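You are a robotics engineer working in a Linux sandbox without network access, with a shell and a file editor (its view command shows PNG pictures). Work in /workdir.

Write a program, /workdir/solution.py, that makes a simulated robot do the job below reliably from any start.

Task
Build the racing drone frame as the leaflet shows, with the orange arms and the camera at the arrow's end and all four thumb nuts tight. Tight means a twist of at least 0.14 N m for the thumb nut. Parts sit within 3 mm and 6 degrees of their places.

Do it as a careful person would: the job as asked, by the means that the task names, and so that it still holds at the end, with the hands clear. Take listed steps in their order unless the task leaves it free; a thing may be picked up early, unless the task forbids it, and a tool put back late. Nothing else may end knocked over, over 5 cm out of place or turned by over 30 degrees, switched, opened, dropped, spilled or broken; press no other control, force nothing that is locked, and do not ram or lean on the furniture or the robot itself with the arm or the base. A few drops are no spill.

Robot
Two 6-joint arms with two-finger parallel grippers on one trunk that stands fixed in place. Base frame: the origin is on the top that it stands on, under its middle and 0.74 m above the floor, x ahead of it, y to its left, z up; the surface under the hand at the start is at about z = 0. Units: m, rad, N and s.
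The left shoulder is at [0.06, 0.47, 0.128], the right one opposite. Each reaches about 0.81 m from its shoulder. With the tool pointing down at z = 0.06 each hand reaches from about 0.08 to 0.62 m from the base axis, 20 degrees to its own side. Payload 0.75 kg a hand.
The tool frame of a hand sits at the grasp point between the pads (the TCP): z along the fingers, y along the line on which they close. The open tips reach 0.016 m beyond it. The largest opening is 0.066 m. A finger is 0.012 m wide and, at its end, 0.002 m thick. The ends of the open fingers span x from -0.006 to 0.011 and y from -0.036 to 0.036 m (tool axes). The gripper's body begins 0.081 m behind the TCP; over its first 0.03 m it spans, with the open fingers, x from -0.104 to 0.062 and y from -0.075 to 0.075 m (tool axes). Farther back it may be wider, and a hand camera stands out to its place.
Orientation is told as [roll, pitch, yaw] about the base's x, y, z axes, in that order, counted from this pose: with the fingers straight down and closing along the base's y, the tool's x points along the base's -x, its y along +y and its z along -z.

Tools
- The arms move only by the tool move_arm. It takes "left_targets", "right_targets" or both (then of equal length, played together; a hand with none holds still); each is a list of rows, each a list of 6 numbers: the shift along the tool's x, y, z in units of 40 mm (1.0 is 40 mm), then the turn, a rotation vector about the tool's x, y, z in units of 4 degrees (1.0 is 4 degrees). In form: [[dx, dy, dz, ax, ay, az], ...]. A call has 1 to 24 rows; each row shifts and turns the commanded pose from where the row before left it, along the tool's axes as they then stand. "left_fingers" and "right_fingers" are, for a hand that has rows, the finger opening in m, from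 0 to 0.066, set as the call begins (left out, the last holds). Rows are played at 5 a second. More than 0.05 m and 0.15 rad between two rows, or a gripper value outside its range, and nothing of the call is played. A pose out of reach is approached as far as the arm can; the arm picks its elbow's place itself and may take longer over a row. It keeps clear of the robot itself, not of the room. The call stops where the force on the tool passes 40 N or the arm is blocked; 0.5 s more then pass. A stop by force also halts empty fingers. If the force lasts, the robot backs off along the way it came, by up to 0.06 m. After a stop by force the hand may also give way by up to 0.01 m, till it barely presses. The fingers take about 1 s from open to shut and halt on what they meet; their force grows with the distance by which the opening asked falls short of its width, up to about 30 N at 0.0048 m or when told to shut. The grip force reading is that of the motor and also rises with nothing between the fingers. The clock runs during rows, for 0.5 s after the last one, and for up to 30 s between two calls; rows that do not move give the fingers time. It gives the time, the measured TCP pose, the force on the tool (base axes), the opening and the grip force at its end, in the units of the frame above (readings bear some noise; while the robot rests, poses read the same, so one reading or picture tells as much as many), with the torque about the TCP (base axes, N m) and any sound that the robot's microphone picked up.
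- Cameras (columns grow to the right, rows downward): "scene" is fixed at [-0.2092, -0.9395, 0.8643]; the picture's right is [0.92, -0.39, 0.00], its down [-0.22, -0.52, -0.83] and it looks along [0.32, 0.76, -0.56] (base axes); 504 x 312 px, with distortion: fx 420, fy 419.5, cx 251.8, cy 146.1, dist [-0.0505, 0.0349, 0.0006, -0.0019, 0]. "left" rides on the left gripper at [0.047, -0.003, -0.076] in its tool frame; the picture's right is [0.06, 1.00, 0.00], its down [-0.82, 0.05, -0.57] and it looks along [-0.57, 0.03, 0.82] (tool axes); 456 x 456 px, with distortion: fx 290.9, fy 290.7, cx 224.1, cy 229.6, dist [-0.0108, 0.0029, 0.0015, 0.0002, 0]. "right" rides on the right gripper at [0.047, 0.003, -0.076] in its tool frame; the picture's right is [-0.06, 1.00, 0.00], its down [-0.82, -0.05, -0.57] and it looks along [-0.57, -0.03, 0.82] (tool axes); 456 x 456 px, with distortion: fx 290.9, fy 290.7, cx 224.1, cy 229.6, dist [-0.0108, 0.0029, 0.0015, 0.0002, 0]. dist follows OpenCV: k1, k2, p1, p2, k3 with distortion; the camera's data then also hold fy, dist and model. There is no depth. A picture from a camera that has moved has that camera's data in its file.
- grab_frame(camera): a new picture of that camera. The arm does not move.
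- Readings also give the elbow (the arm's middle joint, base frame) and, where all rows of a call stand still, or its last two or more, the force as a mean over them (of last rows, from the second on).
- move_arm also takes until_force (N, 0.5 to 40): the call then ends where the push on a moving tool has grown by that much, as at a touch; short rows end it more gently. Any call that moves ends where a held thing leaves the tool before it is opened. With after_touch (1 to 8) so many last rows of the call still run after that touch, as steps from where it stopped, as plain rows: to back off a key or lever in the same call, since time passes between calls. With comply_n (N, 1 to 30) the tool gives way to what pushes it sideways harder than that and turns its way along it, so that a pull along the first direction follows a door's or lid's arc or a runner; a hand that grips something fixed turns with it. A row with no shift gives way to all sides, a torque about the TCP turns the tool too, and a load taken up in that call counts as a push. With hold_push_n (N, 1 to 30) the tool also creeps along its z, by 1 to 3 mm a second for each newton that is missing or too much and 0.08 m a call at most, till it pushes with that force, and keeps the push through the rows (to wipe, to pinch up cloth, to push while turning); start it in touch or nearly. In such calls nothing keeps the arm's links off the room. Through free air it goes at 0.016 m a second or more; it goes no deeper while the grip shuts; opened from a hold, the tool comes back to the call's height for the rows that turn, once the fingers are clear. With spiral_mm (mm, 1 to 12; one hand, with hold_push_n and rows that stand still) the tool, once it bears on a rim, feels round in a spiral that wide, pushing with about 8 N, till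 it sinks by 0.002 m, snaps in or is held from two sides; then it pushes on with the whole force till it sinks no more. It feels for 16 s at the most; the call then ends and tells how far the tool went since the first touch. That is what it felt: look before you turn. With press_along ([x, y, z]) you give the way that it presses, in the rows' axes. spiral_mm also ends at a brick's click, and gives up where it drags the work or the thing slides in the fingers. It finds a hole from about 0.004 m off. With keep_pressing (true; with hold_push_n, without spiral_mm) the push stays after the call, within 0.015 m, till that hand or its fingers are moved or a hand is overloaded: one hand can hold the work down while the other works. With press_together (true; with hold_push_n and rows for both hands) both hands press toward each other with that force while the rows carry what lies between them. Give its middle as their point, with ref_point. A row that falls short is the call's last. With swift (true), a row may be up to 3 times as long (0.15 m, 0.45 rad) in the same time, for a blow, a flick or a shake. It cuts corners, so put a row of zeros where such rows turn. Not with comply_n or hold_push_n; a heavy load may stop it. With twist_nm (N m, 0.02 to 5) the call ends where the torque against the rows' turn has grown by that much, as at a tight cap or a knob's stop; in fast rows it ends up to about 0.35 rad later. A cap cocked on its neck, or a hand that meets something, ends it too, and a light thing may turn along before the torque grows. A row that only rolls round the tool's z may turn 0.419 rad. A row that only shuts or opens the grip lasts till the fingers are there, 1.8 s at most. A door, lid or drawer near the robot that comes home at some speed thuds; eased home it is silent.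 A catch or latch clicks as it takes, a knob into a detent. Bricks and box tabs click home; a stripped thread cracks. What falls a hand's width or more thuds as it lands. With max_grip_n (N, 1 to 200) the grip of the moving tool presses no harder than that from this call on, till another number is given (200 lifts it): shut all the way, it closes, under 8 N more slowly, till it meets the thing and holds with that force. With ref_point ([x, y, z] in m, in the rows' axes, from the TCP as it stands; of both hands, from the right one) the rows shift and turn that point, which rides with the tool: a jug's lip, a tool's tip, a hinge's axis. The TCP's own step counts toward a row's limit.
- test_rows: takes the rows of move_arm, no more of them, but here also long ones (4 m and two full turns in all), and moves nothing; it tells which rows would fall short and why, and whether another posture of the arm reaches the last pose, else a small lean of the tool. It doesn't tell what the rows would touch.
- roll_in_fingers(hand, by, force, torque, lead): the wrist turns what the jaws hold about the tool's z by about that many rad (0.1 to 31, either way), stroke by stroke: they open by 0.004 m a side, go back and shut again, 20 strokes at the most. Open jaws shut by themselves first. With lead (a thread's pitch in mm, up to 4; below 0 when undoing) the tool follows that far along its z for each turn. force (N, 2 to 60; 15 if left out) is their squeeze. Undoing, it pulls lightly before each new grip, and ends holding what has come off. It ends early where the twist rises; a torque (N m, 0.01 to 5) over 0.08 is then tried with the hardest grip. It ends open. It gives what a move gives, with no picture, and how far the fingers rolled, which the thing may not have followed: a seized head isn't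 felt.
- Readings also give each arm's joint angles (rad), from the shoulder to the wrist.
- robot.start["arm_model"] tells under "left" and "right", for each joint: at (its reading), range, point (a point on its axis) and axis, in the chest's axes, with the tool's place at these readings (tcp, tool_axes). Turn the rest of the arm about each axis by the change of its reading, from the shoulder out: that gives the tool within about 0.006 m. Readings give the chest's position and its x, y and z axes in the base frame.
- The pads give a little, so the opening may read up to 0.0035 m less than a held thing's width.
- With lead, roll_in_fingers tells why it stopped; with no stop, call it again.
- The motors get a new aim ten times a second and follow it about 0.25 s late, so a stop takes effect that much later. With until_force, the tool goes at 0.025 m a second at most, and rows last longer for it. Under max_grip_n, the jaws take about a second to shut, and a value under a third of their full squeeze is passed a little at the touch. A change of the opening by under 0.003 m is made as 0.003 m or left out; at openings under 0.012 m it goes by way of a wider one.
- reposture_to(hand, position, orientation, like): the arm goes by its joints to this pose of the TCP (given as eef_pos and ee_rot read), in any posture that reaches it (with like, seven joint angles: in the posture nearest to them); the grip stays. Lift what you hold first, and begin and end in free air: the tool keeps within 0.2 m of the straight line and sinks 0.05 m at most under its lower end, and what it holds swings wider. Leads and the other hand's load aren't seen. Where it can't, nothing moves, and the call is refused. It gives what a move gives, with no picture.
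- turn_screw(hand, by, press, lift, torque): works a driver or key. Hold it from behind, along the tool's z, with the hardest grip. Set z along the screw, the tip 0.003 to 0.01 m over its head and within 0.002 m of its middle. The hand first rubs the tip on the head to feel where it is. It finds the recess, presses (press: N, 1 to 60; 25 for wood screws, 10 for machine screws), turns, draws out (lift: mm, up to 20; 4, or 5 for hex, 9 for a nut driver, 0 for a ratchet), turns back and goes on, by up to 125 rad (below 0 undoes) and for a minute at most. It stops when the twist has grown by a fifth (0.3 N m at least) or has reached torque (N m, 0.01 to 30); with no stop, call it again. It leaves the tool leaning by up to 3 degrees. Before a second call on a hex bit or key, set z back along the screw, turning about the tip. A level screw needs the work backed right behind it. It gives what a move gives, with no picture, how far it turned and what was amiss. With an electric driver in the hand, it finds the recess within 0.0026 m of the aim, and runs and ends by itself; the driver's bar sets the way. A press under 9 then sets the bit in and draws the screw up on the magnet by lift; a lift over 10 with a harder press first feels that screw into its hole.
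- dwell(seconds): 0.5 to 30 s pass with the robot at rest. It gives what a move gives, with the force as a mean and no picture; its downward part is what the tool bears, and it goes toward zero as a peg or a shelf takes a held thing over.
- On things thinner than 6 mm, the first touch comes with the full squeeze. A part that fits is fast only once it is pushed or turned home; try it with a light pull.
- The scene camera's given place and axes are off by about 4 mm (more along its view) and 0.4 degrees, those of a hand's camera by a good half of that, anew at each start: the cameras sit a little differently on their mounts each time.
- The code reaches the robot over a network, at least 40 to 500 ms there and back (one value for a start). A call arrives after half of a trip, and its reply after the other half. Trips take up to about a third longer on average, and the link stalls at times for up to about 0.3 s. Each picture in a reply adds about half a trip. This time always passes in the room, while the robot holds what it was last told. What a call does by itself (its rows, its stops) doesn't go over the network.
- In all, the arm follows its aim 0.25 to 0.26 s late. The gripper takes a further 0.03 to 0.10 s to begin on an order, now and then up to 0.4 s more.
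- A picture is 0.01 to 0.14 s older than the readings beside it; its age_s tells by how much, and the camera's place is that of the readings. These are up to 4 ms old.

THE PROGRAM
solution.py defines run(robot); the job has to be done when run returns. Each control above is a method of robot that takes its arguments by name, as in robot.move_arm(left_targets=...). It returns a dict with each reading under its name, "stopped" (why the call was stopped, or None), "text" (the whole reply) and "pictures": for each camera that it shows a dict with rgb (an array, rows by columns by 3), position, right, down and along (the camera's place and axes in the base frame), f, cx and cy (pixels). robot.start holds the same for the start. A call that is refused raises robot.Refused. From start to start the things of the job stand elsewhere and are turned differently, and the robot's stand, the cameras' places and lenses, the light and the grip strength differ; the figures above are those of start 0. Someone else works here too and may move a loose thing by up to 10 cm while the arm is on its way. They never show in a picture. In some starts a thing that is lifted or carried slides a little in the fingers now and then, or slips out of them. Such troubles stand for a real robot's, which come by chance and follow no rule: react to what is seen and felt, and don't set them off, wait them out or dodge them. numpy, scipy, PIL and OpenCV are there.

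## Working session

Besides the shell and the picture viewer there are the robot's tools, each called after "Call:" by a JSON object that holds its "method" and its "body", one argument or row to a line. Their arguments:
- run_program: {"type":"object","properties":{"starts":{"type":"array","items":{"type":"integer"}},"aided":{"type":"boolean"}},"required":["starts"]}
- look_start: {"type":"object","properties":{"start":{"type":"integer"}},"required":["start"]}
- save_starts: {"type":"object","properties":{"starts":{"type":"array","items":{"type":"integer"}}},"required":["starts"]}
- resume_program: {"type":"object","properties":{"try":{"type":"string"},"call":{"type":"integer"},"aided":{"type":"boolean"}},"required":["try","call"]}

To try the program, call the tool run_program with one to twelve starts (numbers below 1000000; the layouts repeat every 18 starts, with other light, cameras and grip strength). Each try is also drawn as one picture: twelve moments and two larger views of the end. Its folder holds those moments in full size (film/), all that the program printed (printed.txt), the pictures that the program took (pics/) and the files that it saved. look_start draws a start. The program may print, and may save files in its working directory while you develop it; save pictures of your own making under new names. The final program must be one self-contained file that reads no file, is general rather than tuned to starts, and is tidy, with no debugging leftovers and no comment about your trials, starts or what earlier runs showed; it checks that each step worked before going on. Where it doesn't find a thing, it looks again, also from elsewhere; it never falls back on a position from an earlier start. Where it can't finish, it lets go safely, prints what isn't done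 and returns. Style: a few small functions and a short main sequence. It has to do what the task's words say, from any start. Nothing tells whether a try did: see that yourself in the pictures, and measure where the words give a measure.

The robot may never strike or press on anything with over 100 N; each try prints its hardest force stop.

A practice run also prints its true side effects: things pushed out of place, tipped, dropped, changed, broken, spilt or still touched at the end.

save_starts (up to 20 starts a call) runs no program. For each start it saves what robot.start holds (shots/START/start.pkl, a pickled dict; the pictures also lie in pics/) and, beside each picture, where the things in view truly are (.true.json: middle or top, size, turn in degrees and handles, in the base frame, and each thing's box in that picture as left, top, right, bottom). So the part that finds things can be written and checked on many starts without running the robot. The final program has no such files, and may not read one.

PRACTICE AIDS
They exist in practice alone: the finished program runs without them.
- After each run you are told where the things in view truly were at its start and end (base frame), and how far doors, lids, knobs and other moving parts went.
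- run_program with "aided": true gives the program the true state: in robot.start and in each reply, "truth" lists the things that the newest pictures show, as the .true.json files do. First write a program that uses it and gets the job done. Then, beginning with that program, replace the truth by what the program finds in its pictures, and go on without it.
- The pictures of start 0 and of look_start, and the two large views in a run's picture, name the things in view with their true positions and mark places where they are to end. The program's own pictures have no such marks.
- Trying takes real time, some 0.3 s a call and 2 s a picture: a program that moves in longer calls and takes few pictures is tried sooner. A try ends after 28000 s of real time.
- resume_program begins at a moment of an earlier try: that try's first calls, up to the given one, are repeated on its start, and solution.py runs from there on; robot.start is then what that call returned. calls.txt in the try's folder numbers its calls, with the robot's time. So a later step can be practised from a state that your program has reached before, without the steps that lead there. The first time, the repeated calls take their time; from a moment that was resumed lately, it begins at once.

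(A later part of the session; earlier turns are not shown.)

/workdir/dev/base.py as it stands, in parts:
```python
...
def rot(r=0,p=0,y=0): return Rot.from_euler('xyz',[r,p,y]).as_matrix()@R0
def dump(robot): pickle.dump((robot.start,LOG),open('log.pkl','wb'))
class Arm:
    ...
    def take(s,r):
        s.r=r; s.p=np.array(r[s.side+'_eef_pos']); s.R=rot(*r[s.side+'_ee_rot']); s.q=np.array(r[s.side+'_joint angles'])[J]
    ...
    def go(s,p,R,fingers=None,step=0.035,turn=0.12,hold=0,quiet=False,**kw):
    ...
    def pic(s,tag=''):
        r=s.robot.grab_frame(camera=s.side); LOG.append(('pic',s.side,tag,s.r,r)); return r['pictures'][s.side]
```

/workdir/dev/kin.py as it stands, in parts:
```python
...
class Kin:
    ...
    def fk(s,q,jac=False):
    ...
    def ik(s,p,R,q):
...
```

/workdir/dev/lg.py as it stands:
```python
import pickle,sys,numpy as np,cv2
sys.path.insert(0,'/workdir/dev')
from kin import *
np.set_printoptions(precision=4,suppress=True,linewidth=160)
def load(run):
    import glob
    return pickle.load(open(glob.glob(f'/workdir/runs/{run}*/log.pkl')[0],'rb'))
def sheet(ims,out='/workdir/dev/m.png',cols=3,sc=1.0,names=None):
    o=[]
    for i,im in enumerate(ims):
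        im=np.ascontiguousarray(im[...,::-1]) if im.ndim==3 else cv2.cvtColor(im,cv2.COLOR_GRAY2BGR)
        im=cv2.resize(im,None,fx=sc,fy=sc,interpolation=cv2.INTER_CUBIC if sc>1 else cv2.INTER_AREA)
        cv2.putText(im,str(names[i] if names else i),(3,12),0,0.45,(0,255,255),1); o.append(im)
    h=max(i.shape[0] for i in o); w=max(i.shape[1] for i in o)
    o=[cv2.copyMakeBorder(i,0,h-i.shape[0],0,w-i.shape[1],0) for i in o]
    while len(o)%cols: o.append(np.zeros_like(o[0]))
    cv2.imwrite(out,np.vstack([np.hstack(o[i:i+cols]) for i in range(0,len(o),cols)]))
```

View /workdir/dev/m_plate.png

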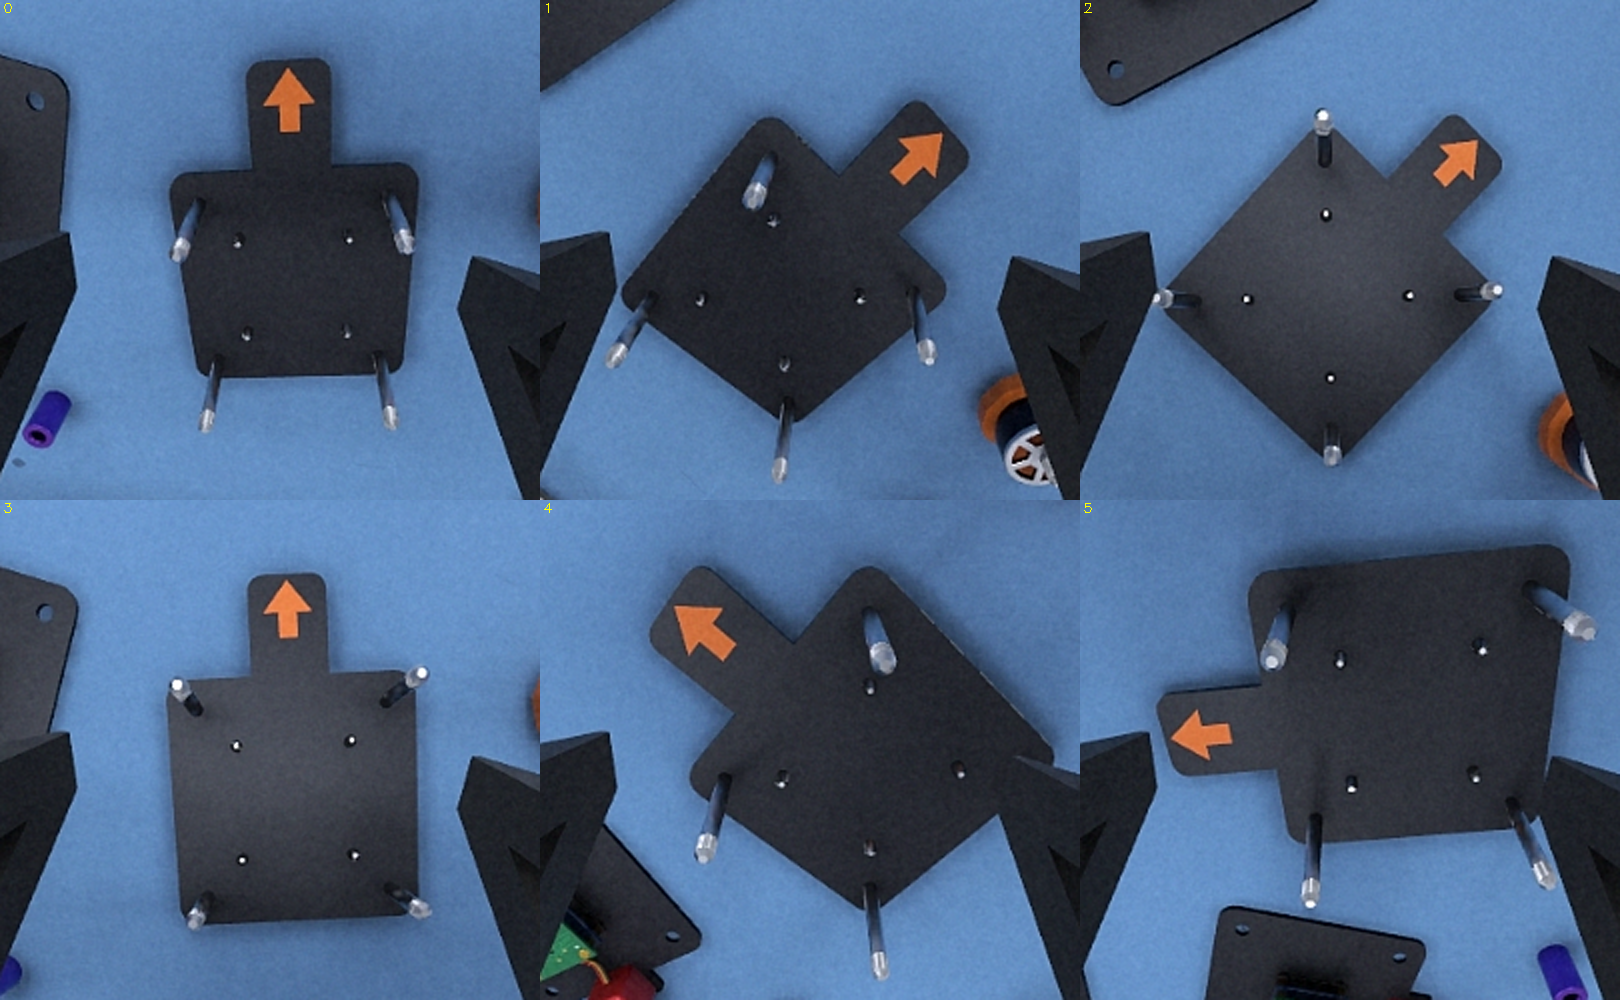

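View /workdir/dev/m_orange.png

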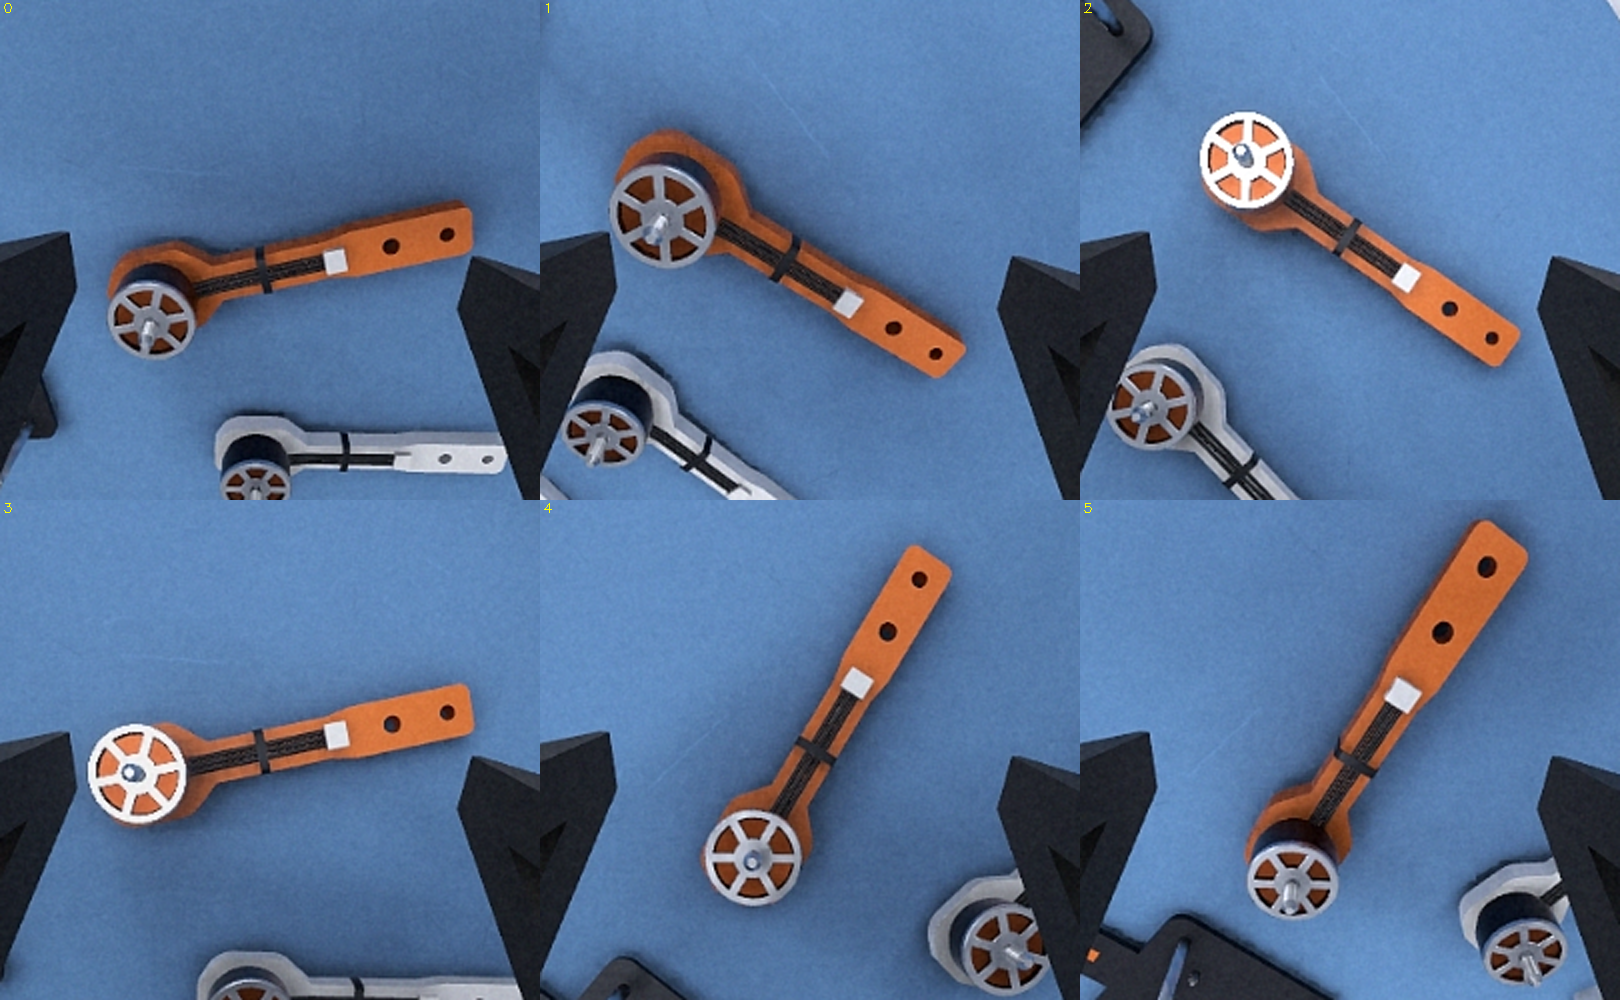

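View /workdir/dev/m_deck.png

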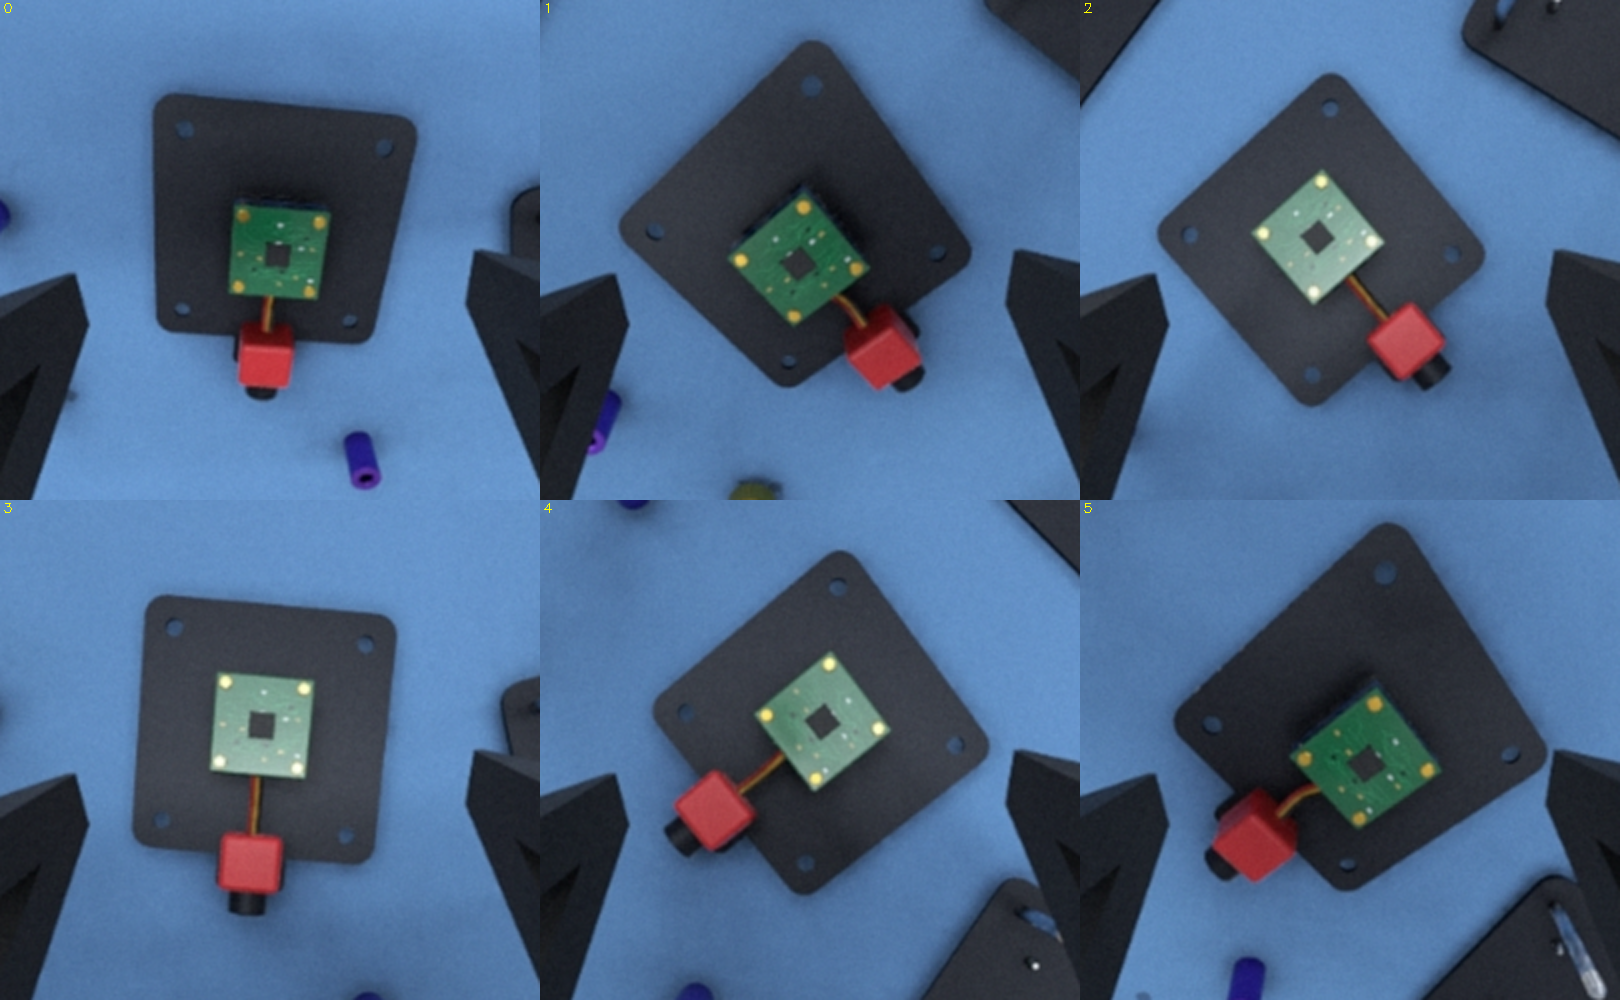

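```bash
cd /workdir/dev; python3 -c "
from lg import *
s,L=load('004')
P=[e[4]['pictures'][e[1]]['rgb'] for e in L if e[0]=='pic' and e[2]=='top'][:3]+[e[4]['pictures'][e[1]]['rgb'] for e in L if e[0]=='pic' and e[2]=='small'][:3]
sheet([p[40:290,90:360] for p in P[:6]],f'/workdir/dev/m.png',3,2)
import pickle
ims=[]
for i in range(18):
    s=pickle.load(open(f'/workdir/shots/{i}/start.pkl','rb'))
    ims+= [s['pictures']['left']['rgb'][:330]]
sheet(ims,'/workdir/dev/m2.png',6,0.6)
"
```

```text
(no output)
```

View /workdir/dev/m.png

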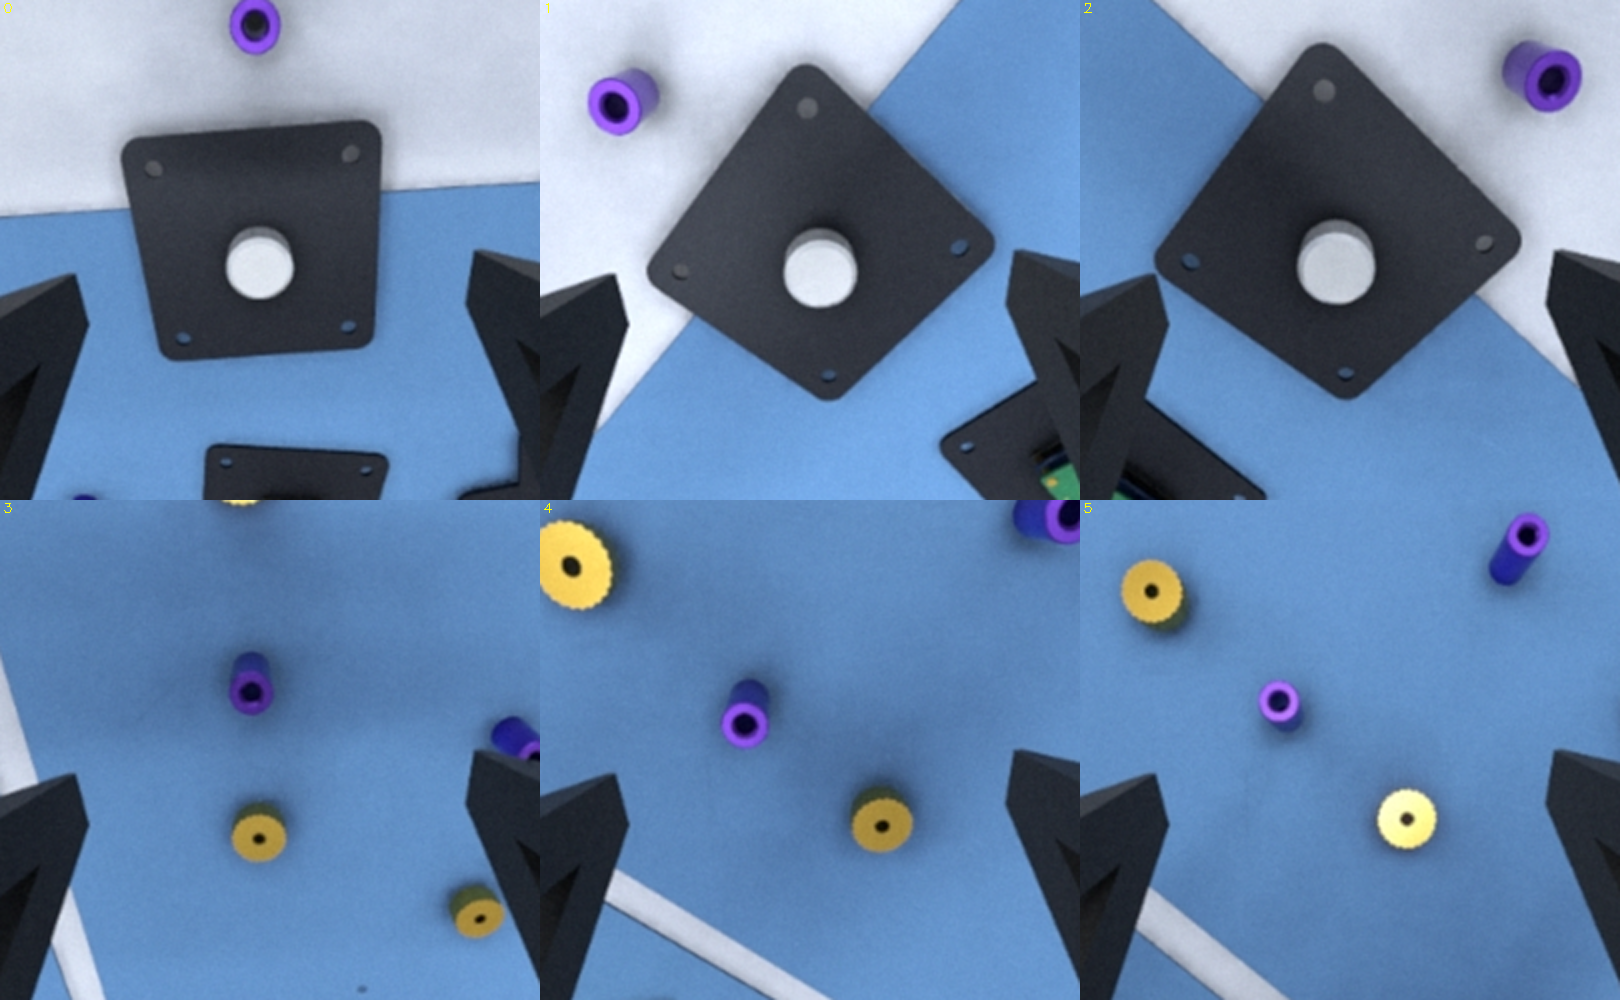

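View /workdir/dev/m2.png

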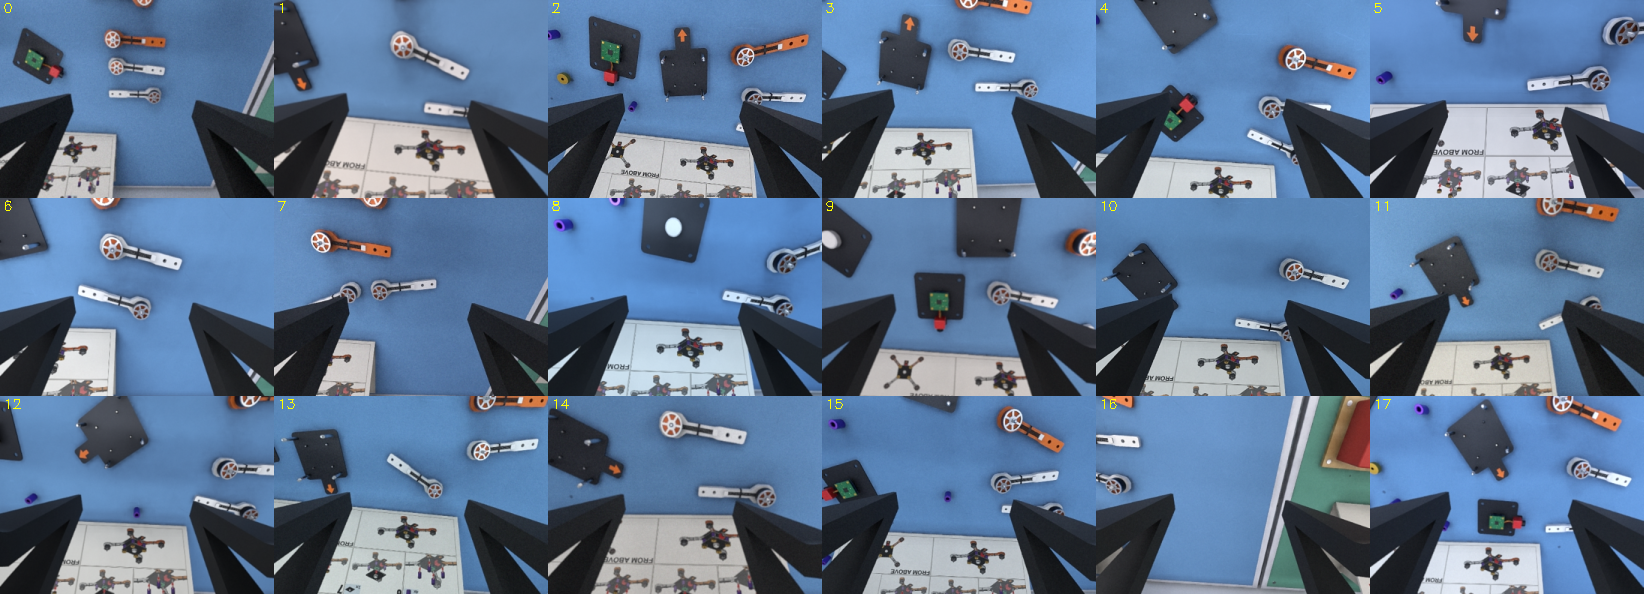

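```bash
cd /workdir/dev; python3 - <<'E'
from lg import *
import pickle
for i in range(18):
    s=pickle.load(open(f'/workdir/shots/{i}/start.pkl','rb'))
    o=[]
    for c in('left','right'):
        g=cv2.cvtColor(s['pictures'][c]['rgb'],cv2.COLOR_RGB2GRAY).astype(float)
        r=g[380:440,60:400]; d=np.abs(np.diff(r,axis=1)).max(1); 
        o.append((np.median(d)/(np.percentile(r,90)-np.percentile(r,5))).round(2))
    print(i,o)
s,L=load('004')
K={a:Kin(s,a) for a in('left','right')}
last={a:np.array(s[a+'_joint angles'])[J] for a in K}
for e in L:
    if e[0]=='move':
        a=e[1]; q=np.array(e[4][a+'_joint angles'])[J]; qc,ok=K[a].ik(e[2],e[3],q)
        p,R=K[a].fk(q)
        print(a[0],'move',np.round(qc-last[a],2),'err',np.round((q-qc)*1e3).astype(int),'fk-read',np.round((p-e[4][a+'_eef_pos'])*1e3,1)); last[a]=qc
E
```

```text
0 [np.float64(0.56), np.float64(0.63)]
1 [np.float64(0.32), np.float64(0.45)]
2 [np.float64(0.75), np.float64(0.54)]
3 [np.float64(0.5), np.float64(0.54)]
4 [np.float64(0.58), np.float64(0.81)]
5 [np.float64(0.55), np.float64(0.96)]
6 [np.float64(0.41), np.float64(0.72)]
7 [np.float64(0.5), np.float64(0.68)]
8 [np.float64(0.43), np.float64(2.0)]
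9 [np.float64(0.36), np.float64(1.52)]
10 [np.float64(0.71), np.float64(0.63)]
11 [np.float64(0.34), np.float64(0.5)]
12 [np.float64(0.43), np.float64(0.54)]
13 [np.float64(0.54), np.float64(0.82)]
14 [np.float64(0.35), np.float64(0.52)]
15 [np.float64(0.54), np.float64(0.67)]
16 [np.float64(0.48), np.float64(0.66)]
17 [np.float64(0.37), np.float64(1.35)]
r move [-0.64 -0.57  0.49  0.    0.06 -0.64] err [-6 12 -3  7 -9 -7] fk-read [0.1 0.5 0. ]
l move [ 0.02 -0.04  0.53  0.   -0.5   0.02] err [-4  2 -6 -1  3 -6] fk-read [-0.  0.  0.]
l move [-0.01  0.1  -0.1   0.   -0.    0.79] err [  0 -15   8  -3  -1   2] fk-read [ 0.5  0.  -0.1]
l move [-0.29 -0.09  0.17  0.51 -0.06 -0.4 ] err [-1 22 -1  1 -7  1] fk-read [-0.2 -0.1 -0.3]
l move [ 0.06  0.43 -0.73 -0.11  0.6  -0.53] err [-5 -6 -2  8  2  8] fk-read [-0.2 -0.2 -0.5]
l move [ 0.2  -0.45  0.75 -0.4  -0.61 -0.7 ] err [-1 25 -7  0  5  5] fk-read [ 0.4 -0.2  0.1]
l move [-0.04  0.01 -0.02 -0.    0.01 -0.84] err [-1 14 10  0 -3  0] fk-read [-0.1  0.5 -0.3]
l move [-0.02  0.06 -0.09 -0.    0.04 -0.82] err [  3 -13   8  -2  -4   6] fk-read [-0.5  0.1 -0.6]
l move [-0.01 -0.17  0.05  0.    0.12  0.79] err [-1 22 -1  0 -3 -8] fk-read [-0.3  0.2 -0.5]
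l move [ 0.09 -0.03  0.04  0.   -0.01  0.89] err [-1 24 -7 -3  1 -1] fk-read [ 0.1  0.2 -0.3]
l move [-0.04 -0.31  0.61  0.   -0.29  0.76] err [-1 14  0  1 -1 -5] fk-read [-0.   0.4 -0.1]
l move [-0.01  0.09 -0.05  0.   -0.04  0.79] err [ -2 -18  16   4  -6  -7] fk-read [-0.3  0.2 -0.1]
l move [-0.41 -0.02  0.03  0.52  0.11 -0.59] err [-4 -7  2  4 -6 -9] fk-read [ 0.2  0.3 -0.1]
l move [ 0.12  0.26 -0.34 -0.19  0.34 -0.55] err [ -3 -14  11   4  -7  -1] fk-read [-0.3 -0.1 -0.3]
l move [ 0.19  0.13 -0.2  -0.27  0.19 -0.56] err [ -5 -14  12   6  -7  -2] fk-read [-0.1  0.3 -0.6]
l move [ 0.05 -0.46  0.62 -0.06 -0.66  0.05] err [-1 18 -4  2  1  0] fk-read [-0.6  0.3 -0.4]
l move [-0.05  0.01 -0.02 -0.    0.   -0.85] err [ 2 -2 15  1 -9  5] fk-read [-0.3  0.1  0.1]
l move [ 0.2   0.39 -0.51 -0.23  0.57  0.22] err [ -2 -19  15   2  -8   1] fk-read [-0.7  0.3 -0.2]
l move [-0.22 -0.34  0.45  0.23 -0.55 -1.04] err [-4 14  3  4 -6 -7] fk-read [-0.4  0.2 -0.4]
l move [-0.03 -0.18 -0.01  0.    0.2   0.77] err [-1 10 17  6 -8 -8] fk-read [-0.1  0.1  0.1]
l move [ 0.12 -0.04  0.04  0.   -0.    0.92] err [ -5   6   5   3  -7 -12] fk-read [-0.5  0.2 -0.5]
l move [-0.9  -0.24 -0.05 -0.    0.29 -0.1 ] err [-20 -20  23  17  -9 -23] fk-read [0.3 0.1 0.2]
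r move [ 0.96  0.7  -0.39  0.   -0.31  0.96] err [ -1 -15  24  -4  -6   3] fk-read [-0.2  0.1 -0.2]
r move [-0.01  0.09 -0.08  0.   -0.02  0.79] err [ 4 -6  6 -6  4 -3] fk-read [-0.1  0.3 -0.6]
r move [-0.32 -0.05  0.09  0.51  0.02 -0.46] err [ 5 21 -6 -8 -8  1] fk-read [-0.1  0.3 -0.3]
r move [ 0.08  0.33 -0.51 -0.15  0.47 -0.56] err [-3 -7  6 -1 -1  6] fk-read [ 0.1 -0.2  0. ]
r move [ 0.15  0.27 -0.5  -0.27  0.38 -0.64] err [ 0  0 -2 -1  0  3] fk-read [-0.5  0.2 -0.7]
r move [ 0.05 -0.64  1.07 -0.09 -0.93  0.02] err [ -1  28 -10  -2   9   2] fk-read [-0.1  0.1 -0.7]
r move [-0.04  0.01 -0.02 -0.    0.01 -0.84] err [ 2 11  7 -3  0  4] fk-read [-0.6  0.  -0.7]
r move [ 0.16  0.5  -0.81 -0.25  0.75  0.1 ] err [-2 -7 10 -1 -6  1] fk-read [-0.5  0.3 -0.7]
r move [-0.18 -0.45  0.73  0.25 -0.72 -0.92] err [ 3 26 -5 -9 -2  9] fk-read [-0.4  0.2 -0. ]
r move [-0.02 -0.17  0.03  0.    0.14  0.78] err [ 2 24 -2 -2 -6 -5] fk-read [-0.2  0.2 -0.2]
r move [ 0.09 -0.03  0.04  0.   -0.01  0.89] err [-2 21 -1 -2 -1 -4] fk-read [ 0.  -0.  -0.1]
r move [ 0.36 -0.03  0.21  0.   -0.17  1.16] err [ -1   7  -4 -11   3  -1] fk-read [ 0.2  0.1 -0.5]
r move [-0.03  0.08 -0.05 -0.   -0.03  0.77] err [  5 -11  15 -13  -3   5] fk-read [-0.2 -0.  -0.4]
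r move [-0.02 -0.1   0.14 -0.   -0.04 -1.62] err [ 5 26 -6 -9 -1 10] fk-read [-0.7  0.1 -0.6]
r move [-0.05 -0.01  0.01 -0.   -0.   -0.85] err [  4  22  -2 -12  -2  15] fk-read [ 0.1 -0.3 -0.3]
r move [-0.03 -0.14 -0.05  0.    0.19 -0.03] err [ 4 12 22 -7 -7  3] fk-read [-0.2 -0.3 -0.4]
r move [ 0.12  0.01 -0.02  0.    0.    0.91] err [  1  -3  11 -12  -2   4] fk-read [ 0.2  0.1 -0.2]
r move [-0.57 -0.17  0.36  0.   -0.18  0.22] err [ 5 13 -6 -4  4 -3] fk-read [-0.5 -0.2 -0.8]
r move [ 0.    0.1  -0.04  0.   -0.06  0.8 ] err [ -4 -13  11   1   2 -12] fk-read [0.  0.2 0. ]
r move [-0.45  0.1  -0.1   0.46  0.25 -0.6 ] err [  0 -12  10   3  -2  -6] fk-read [-0.2  0.4  0.1]
r move [ 0.18  0.22 -0.26 -0.22  0.24 -0.52] err [-3 -9  9  3 -5  0] fk-read [-0.3  0.3 -0.4]
r move [ 0.22  0.06 -0.1  -0.27  0.09 -0.53] err [-5 -9  9  1 -4  0] fk-read [-0.2 -0.2 -0.4]
r move [-0.03 -0.46  0.54  0.03 -0.58 -0.04] err [  2  17 -11  -2   3   0] fk-read [ 0.4 -0.3 -0.1]
r move [-0.06  0.03 -0.03 -0.    0.   -0.86] err [  0 -13   9   1  -1  -1] fk-read [ 0.2 -0.2 -0.3]
r move [ 0.31  0.33 -0.36 -0.29  0.44  0.37] err [ -2 -14  10   3  -7   0] fk-read [-0.1  0.1 -0.2]
r move [-0.32 -0.27  0.3   0.29 -0.44 -1.18] err [-1 13 -7  3  1 -5] fk-read [0.1 0.  0.1]
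r move [-0.07 -0.18 -0.05  0.    0.23  0.73] err [  0   6  19   6 -13  -8] fk-read [-0.2 -0.1 -0.3]
r move [ 0.13 -0.07  0.07  0.    0.01  0.93] err [-4  7  0 -2 -9 -4] fk-read [ 0.1 -0.3  0. ]
```

```bash
cd /workdir; cat > dev/p2.py <<'E'
def side(A,c,tag,views):
    for yaw,pitch,h in views:
        R=Rot.from_euler('z',yaw).as_matrix()@rot(0,pitch,0)
        along=R@np.array([-0.574,0,0.818]); cam=np.array(c)-along*h+R@np.array([-0.817,0,-0.575])*h*0.35
        p=cam-R@np.array([0.047,0,-0.076])
        q,ok=A.k.ik(p,R,A.q)
        if not ok or p[2]<0.045: print('skip',tag,yaw,pitch,h,ok,p); continue
        A.go([*A.cp[:2],max(A.cp[2],0.11)],A.cR,quiet=True); A.go([*p[:2],0.11],R,quiet=True)
        A.go(p,R,hold=1); A.pic(tag)
def run(robot):
    L=Arm(robot,'left'); Rr=Arm(robot,'right')
    Rr.go([0.3,-0.45,0.25],rot())
    side(L,[0.267,0.177,0.01],'orange',[(0,-0.3,0.15),(0,-0.5,0.16),(0.3,-0.5,0.16)])
    side(L,[0.312,0.039,0.03],'plate',[(-0.5,-0.3,0.13),(0,-0.3,0.13),(-0.3,-0.6,0.14)])
    side(L,[0.312,-0.088,0.01],'deck',[(-0.6,-0.5,0.15),(-0.9,-0.5,0.17)])
    side(L,[0.169,-0.092,0.01],'top',[(-1.2,-0.5,0.13),(-1.2,-0.3,0.12)])
    p0=np.array([0.345,0.039,0.10])
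    L.go([0.25,0.039,0.14],rot()); L.go(p0,rot(),hold=2)
    q0,ok=L.k.ik(p0,rot(),L.q)
    for j in range(6):
        st=[0.006,0.008,0.006,0.008,0.008,0.008][j]
        for n,k in enumerate([1,2,3,4,5,6,5,4,3,2,1,0,-1,-2,-3,-4,-5,-6,-5,-4,-3,-2,-1,0]):
            q=q0.copy(); q[j]+=k*st
            r=L.go(*L.k.fk(q),quiet=True,hold=1)
            if n%2==1: L.pic(f'j{j}')
    for k in range(3):
        r=robot.dwell(seconds=3); L.take(r); print(L.p,L.q); L.pic('dwell')
    dump(robot)
E
cat dev/kin.py dev/base.py dev/p2.py > solution.py
```

```text
(no output)
```

Call:
{"method": "run_program", "body": {
  "starts": [2]
}}

```text
start 2: the program ran to its end; ended at 280 s after 265 calls; force stops 0; side effects: none; picture: runs/005_start2/film.png
truly, at the start (base frame, m): bottom plate middle [0.312, 0.039, 0.025], turned -80.0 degrees; motor arm middle [0.156, 0.245, 0.021], turned 79.0 degrees; motor arm middle [0.267, 0.177, 0.021], turned -70.0 degrees; motor arm middle [0.348, 0.221, 0.021], turned -85.0 degrees; motor arm middle [0.431, 0.23, 0.021], turned 85.0 degrees; camera deck middle [0.312, -0.088, 0.011], turned 81.0 degrees; top plate middle [0.169, -0.092, 0.008], turned 90.0 degrees; spacer middle [0.098, -0.088, 0.012], turned -154.0 degrees; spacer middle [0.262, -0.272, 0.012], turned -128.0 degrees; spacer middle [0.289, -0.183, 0.012], turned 26.0 degrees; spacer middle [0.403, -0.055, 0.012], turned -128.0 degrees; thumb nut middle [0.318, -0.273, 0.007], turned -83.0 degrees; thumb nut middle [0.205, -0.27, 0.007], turned -75.0 degrees; thumb nut middle [0.362, -0.185, 0.007], turned -93.0 degrees; thumb nut middle [0.474, -0.228, 0.007], turned -97.0 degrees; video antenna middle [0.43, -0.435, 0.023], turned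 -90.0 degrees
truly, at the end (base frame, m): bottom plate middle [0.312, 0.039, 0.025], turned -80.0 degrees; motor arm middle [0.156, 0.245, 0.021], turned 79.0 degrees; motor arm middle [0.267, 0.177, 0.021], turned -70.0 degrees; motor arm middle [0.348, 0.221, 0.021], turned -85.0 degrees; motor arm middle [0.431, 0.23, 0.021], turned 85.0 degrees; camera deck middle [0.312, -0.088, 0.011], turned 81.0 degrees; top plate middle [0.169, -0.092, 0.008], turned 90.0 degrees; spacer middle [0.098, -0.088, 0.012], turned -154.0 degrees; spacer middle [0.262, -0.272, 0.012], turned -128.0 degrees; spacer middle [0.289, -0.183, 0.012], turned 26.0 degrees; spacer middle [0.403, -0.055, 0.012], turned -128.0 degrees; thumb nut middle [0.318, -0.273, 0.007], turned -83.0 degrees; thumb nut middle [0.205, -0.27, 0.007], turned -75.0 degrees; thumb nut middle [0.362, -0.185, 0.007], turned -93.0 degrees; thumb nut middle [0.474, -0.228, 0.007], turned -97.0 degrees; racing frame leaflet middle [0.576, 0.015, 0.133], turned -90.0 degrees
right t 2.3 err mm [ 3.9 -0.7 -1.7] deg [ 0.4   0.11 -0.  ] F [10.1, 1.3, 4.9] 0.066 None
left t 6.6 err mm [ 0.9 -2.3  6.5] deg [-1.15 -0.41  0.04] F [1.1, -0.9, 4.6] 0.066 None
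left t 10.7 err mm [ 0.8 -2.   6.5] deg [-1.15 -0.58  0.05] F [0.2, 0.2, 4.7] 0.066 None
left t 14.9 err mm [-0.1 -1.   6.9] deg [-0.89 -0.34  0.39] F [0.2, -0.4, 4.8] 0.066 None
left t 19.9 err mm [ 0.2 -0.5  8.3] deg [-0.66 -0.42  0.05] F [0.0, -1.4, 4.5] 0.066 None
left t 24.5 err mm [-0.   0.6  7.8] deg [-0.93 -0.52  0.11] F [0.2, -1.6, 4.3] 0.066 None
left t 29.1 err mm [ 0.9 -0.1  6. ] deg [-0.73 -0.14  0.12] F [0.5, -2.6, 4.2] 0.066 None
left t 33.5 err mm [ 1.  -1.3  8.3] deg [-0.79 -0.36 -0.08] F [-0.2, -2.6, 4.3] 0.066 None
left t 37.8 err mm [-0.6 -0.2 -5.8] deg [ 0.73 -0.    0.02] F [2.7, -8.6, 0.4] 0.066 None
left t 42.4 err mm [ 1.8 -2.1  7.7] deg [-0.5  -0.46  0.31] F [1.2, -1.3, 3.8] 0.066 None
left t 46.8 err mm [-0.4 -1.1  7. ] deg [-0.67 -0.49 -0.05] F [0.0, -2.2, 4.5] 0.066 None
left t 50.4 err mm [  0.6  -1.6 -12.8] deg [ 1.09  0.22 -0.63] F [4.5, -8.2, -2.4] 0.066 None
left t 52.2 err mm [-1.3  2.3  3.5] deg [-0.17 -0.11 -0.  ] F [-8.7, 11.7, -1.3] 0.066 None
[0.3463 0.0387 0.0992] [0.984 0.611 1.098 0.    1.435 0.986]
[0.3462 0.0388 0.0989] [0.986 0.609 1.098 0.    1.435 0.986]
[0.3461 0.0388 0.0987] [0.986 0.609 1.1   0.    1.435 0.986]
```

```bash
cd /workdir/dev; python3 - <<'E'
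from lg import *
s,L=load('005')
P=[e[4]['pictures'][e[1]]['rgb'] for e in L if e[0]=='pic' and e[2] in('orange','plate','deck','top')]
sheet([p[10:230,70:380] for p in P[:12]],f'/workdir/dev/m.png',3,1.8)
k=Kin(s,'left')
M=[e for e in L if e[0]=='move'][-144:]
q0,_=k.ik(np.array([0.345,0.039,0.10]),rot(),np.array(M[0][4]['left_joint angles'])[J])
for j in range(6):
    print('joint',j)
    A=[];B=[];C=[]
    for e in M[j*24:j*24+24]:
        q=np.array(e[4]['left_joint angles'])[J]; qc,_=k.ik(e[2],e[3],q); qr,_=k.ik(np.array(e[4]['left_eef_pos']),rot(*e[4]['left_ee_rot']),q)
        A.append(qc-q0);B.append(q-q0);C.append(qr-q0)
    A,B,C=[np.array(x)*1e3 for x in(A,B,C)]
    f=lambda v:' '.join(f'{x:5.1f}' for x in v)
    print('cmd ',f(A[:,j])); print('read',f(B[:,j])); print('ik  ',f(C[:,j])); print('others ptp',np.ptp(B,axis=0).round(1),np.ptp(C,axis=0).round(1))
E
```

```text
joint 0
cmd    6.0  12.0  18.0  24.0  30.0  36.0  30.0  24.0  18.0  12.0   6.0  -0.0  -6.0 -12.0 -18.0 -24.0 -30.0 -36.0 -30.0 -24.0 -18.0 -12.0  -6.0  -0.0
read   1.7   8.7  15.7  20.7  25.7  32.7  31.7  24.7  18.7  11.7   8.7   3.7  -3.3 -10.3 -14.3 -21.3 -30.3 -33.3 -33.3 -26.3 -23.3 -17.3  -9.3  -5.3
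ik     0.7   8.5  14.3  20.2  26.2  32.4  31.8  24.6  19.1  12.9   8.6   2.5  -3.4 -10.2 -14.4 -21.2 -29.9 -33.8 -33.8 -27.2 -22.5 -16.8  -9.9  -4.6
others ptp [66.  8. 14.  7. 12.  4.] [66.3  9.6 16.1  7.6 13.5  3.4]
joint 1
cmd    8.0  16.0  24.0  32.0  40.0  48.0  40.0  32.0  24.0  16.0   8.0  -0.0  -8.0 -16.0 -24.0 -32.0 -40.0 -48.0 -40.0 -32.0 -24.0 -16.0  -8.0  -0.0
read  -5.3   1.7  15.7  17.7  28.7  35.7  36.7  38.7  36.7  36.7  36.7  28.7  19.7  12.7   5.7  -1.3  -8.3 -10.3 -17.3 -17.3 -17.3 -17.3 -13.3  -6.3
ik    -5.3   3.2  16.2  19.1  29.8  35.2  39.4  39.7  37.9  37.6  36.7  27.7  20.8  13.1   6.1  -1.7  -7.3 -11.2 -17.4 -17.3 -16.9 -17.1 -14.7  -6.7
others ptp [ 3. 56. 10.  5. 16.  2.] [ 4.  57.1 11.9  4.3 16.7  3.4]
joint 2
cmd    6.0  12.0  18.0  24.0  30.0  36.0  30.0  24.0  18.0  12.0   6.0   0.0  -6.0 -12.0 -18.0 -24.0 -30.0 -36.0 -30.0 -24.0 -18.0 -12.0  -6.0   0.0
read  -4.5   7.5   9.5   9.5  18.5  24.5  24.5  23.5  16.5  11.5   0.5  -1.5  -4.5 -11.5 -18.5 -23.5 -29.5 -39.5 -36.5 -30.5 -29.5 -16.5 -11.5 -11.5
ik    -6.4   6.6   7.5   5.6  18.6  23.3  23.9  21.7  15.5  10.0  -1.2  -0.9  -5.4 -11.9 -17.3 -26.0 -30.4 -41.4 -35.0 -33.2 -29.2 -18.1 -14.8 -13.2
others ptp [ 2.  8. 64.  7. 10.  2.] [ 3.2  9.1 65.3  6.5 12.8  4.1]
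joint 3
cmd    8.0  16.0  24.0  32.0  40.0  48.0  40.0  32.0  24.0  16.0   8.0   0.0  -8.0 -16.0 -24.0 -32.0 -40.0 -48.0 -40.0 -32.0 -24.0 -16.0  -8.0   0.0
read   8.4  13.4  23.4  34.4  43.4  44.4  44.4  37.4  27.4  20.4  15.4   4.4  -2.6 -12.6 -17.6 -28.6 -33.6 -44.6 -40.6 -31.6 -28.6 -16.6 -10.6  -0.6
ik     6.4  14.3  24.9  32.4  42.8  43.9  43.9  38.0  26.6  20.1  14.3   5.0  -1.7 -12.0 -18.5 -28.3 -34.2 -44.5 -40.6 -31.6 -29.4 -16.8 -11.5  -1.1
others ptp [ 0.  0. 10. 89. 10.  1.] [ 1.5  2.5 13.2 88.4 10.7  3.7]
joint 4
cmd    8.0  16.0  24.0  32.0  40.0  48.0  40.0  32.0  24.0  16.0   8.0  -0.0  -8.0 -16.0 -24.0 -32.0 -40.0 -48.0 -40.0 -32.0 -24.0 -16.0  -8.0  -0.0
read   5.6  10.6  21.6  31.6  35.6  43.6  45.6  33.6  33.6  29.6  10.6  10.6  -5.4 -10.4 -19.4 -24.4 -27.4 -41.4 -41.4 -27.4 -27.4 -20.4  -5.4  -1.4
ik     7.2  13.0  22.2  32.7  37.2  44.7  46.8  33.3  34.9  29.1  12.4  10.6  -5.0  -6.5 -19.6 -23.9 -25.4 -41.7 -42.0 -23.9 -24.6 -17.7  -2.8  -1.4
others ptp [ 3.  2.  7.  7. 87.  1.] [ 3.5  3.6  8.   8.1 88.8  4.1]
joint 5
cmd    8.0  16.0  24.0  32.0  40.0  48.0  40.0  32.0  24.0  16.0   8.0  -0.0  -8.0 -16.0 -24.0 -32.0 -40.0 -48.0 -40.0 -32.0 -24.0 -16.0  -8.0  -0.0
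read   4.6   9.6  19.6  25.6  33.6  39.6  40.6  35.6  25.6  21.6  14.6   4.6  -6.4 -15.4 -18.4 -34.4 -34.4 -43.4 -43.4 -36.4 -29.4 -25.4  -8.4   0.6
ik     5.2   8.3  21.0  26.4  34.0  39.9  39.6  36.2  25.5  20.3  14.8   2.4  -6.2 -14.8 -18.0 -33.1 -33.1 -42.6 -42.8 -37.3 -28.0 -25.6  -9.6  -0.3
others ptp [ 0.  2.  5.  3. 11. 84.] [ 1.1  2.2  8.8  4.6 12.7 82.7]
```

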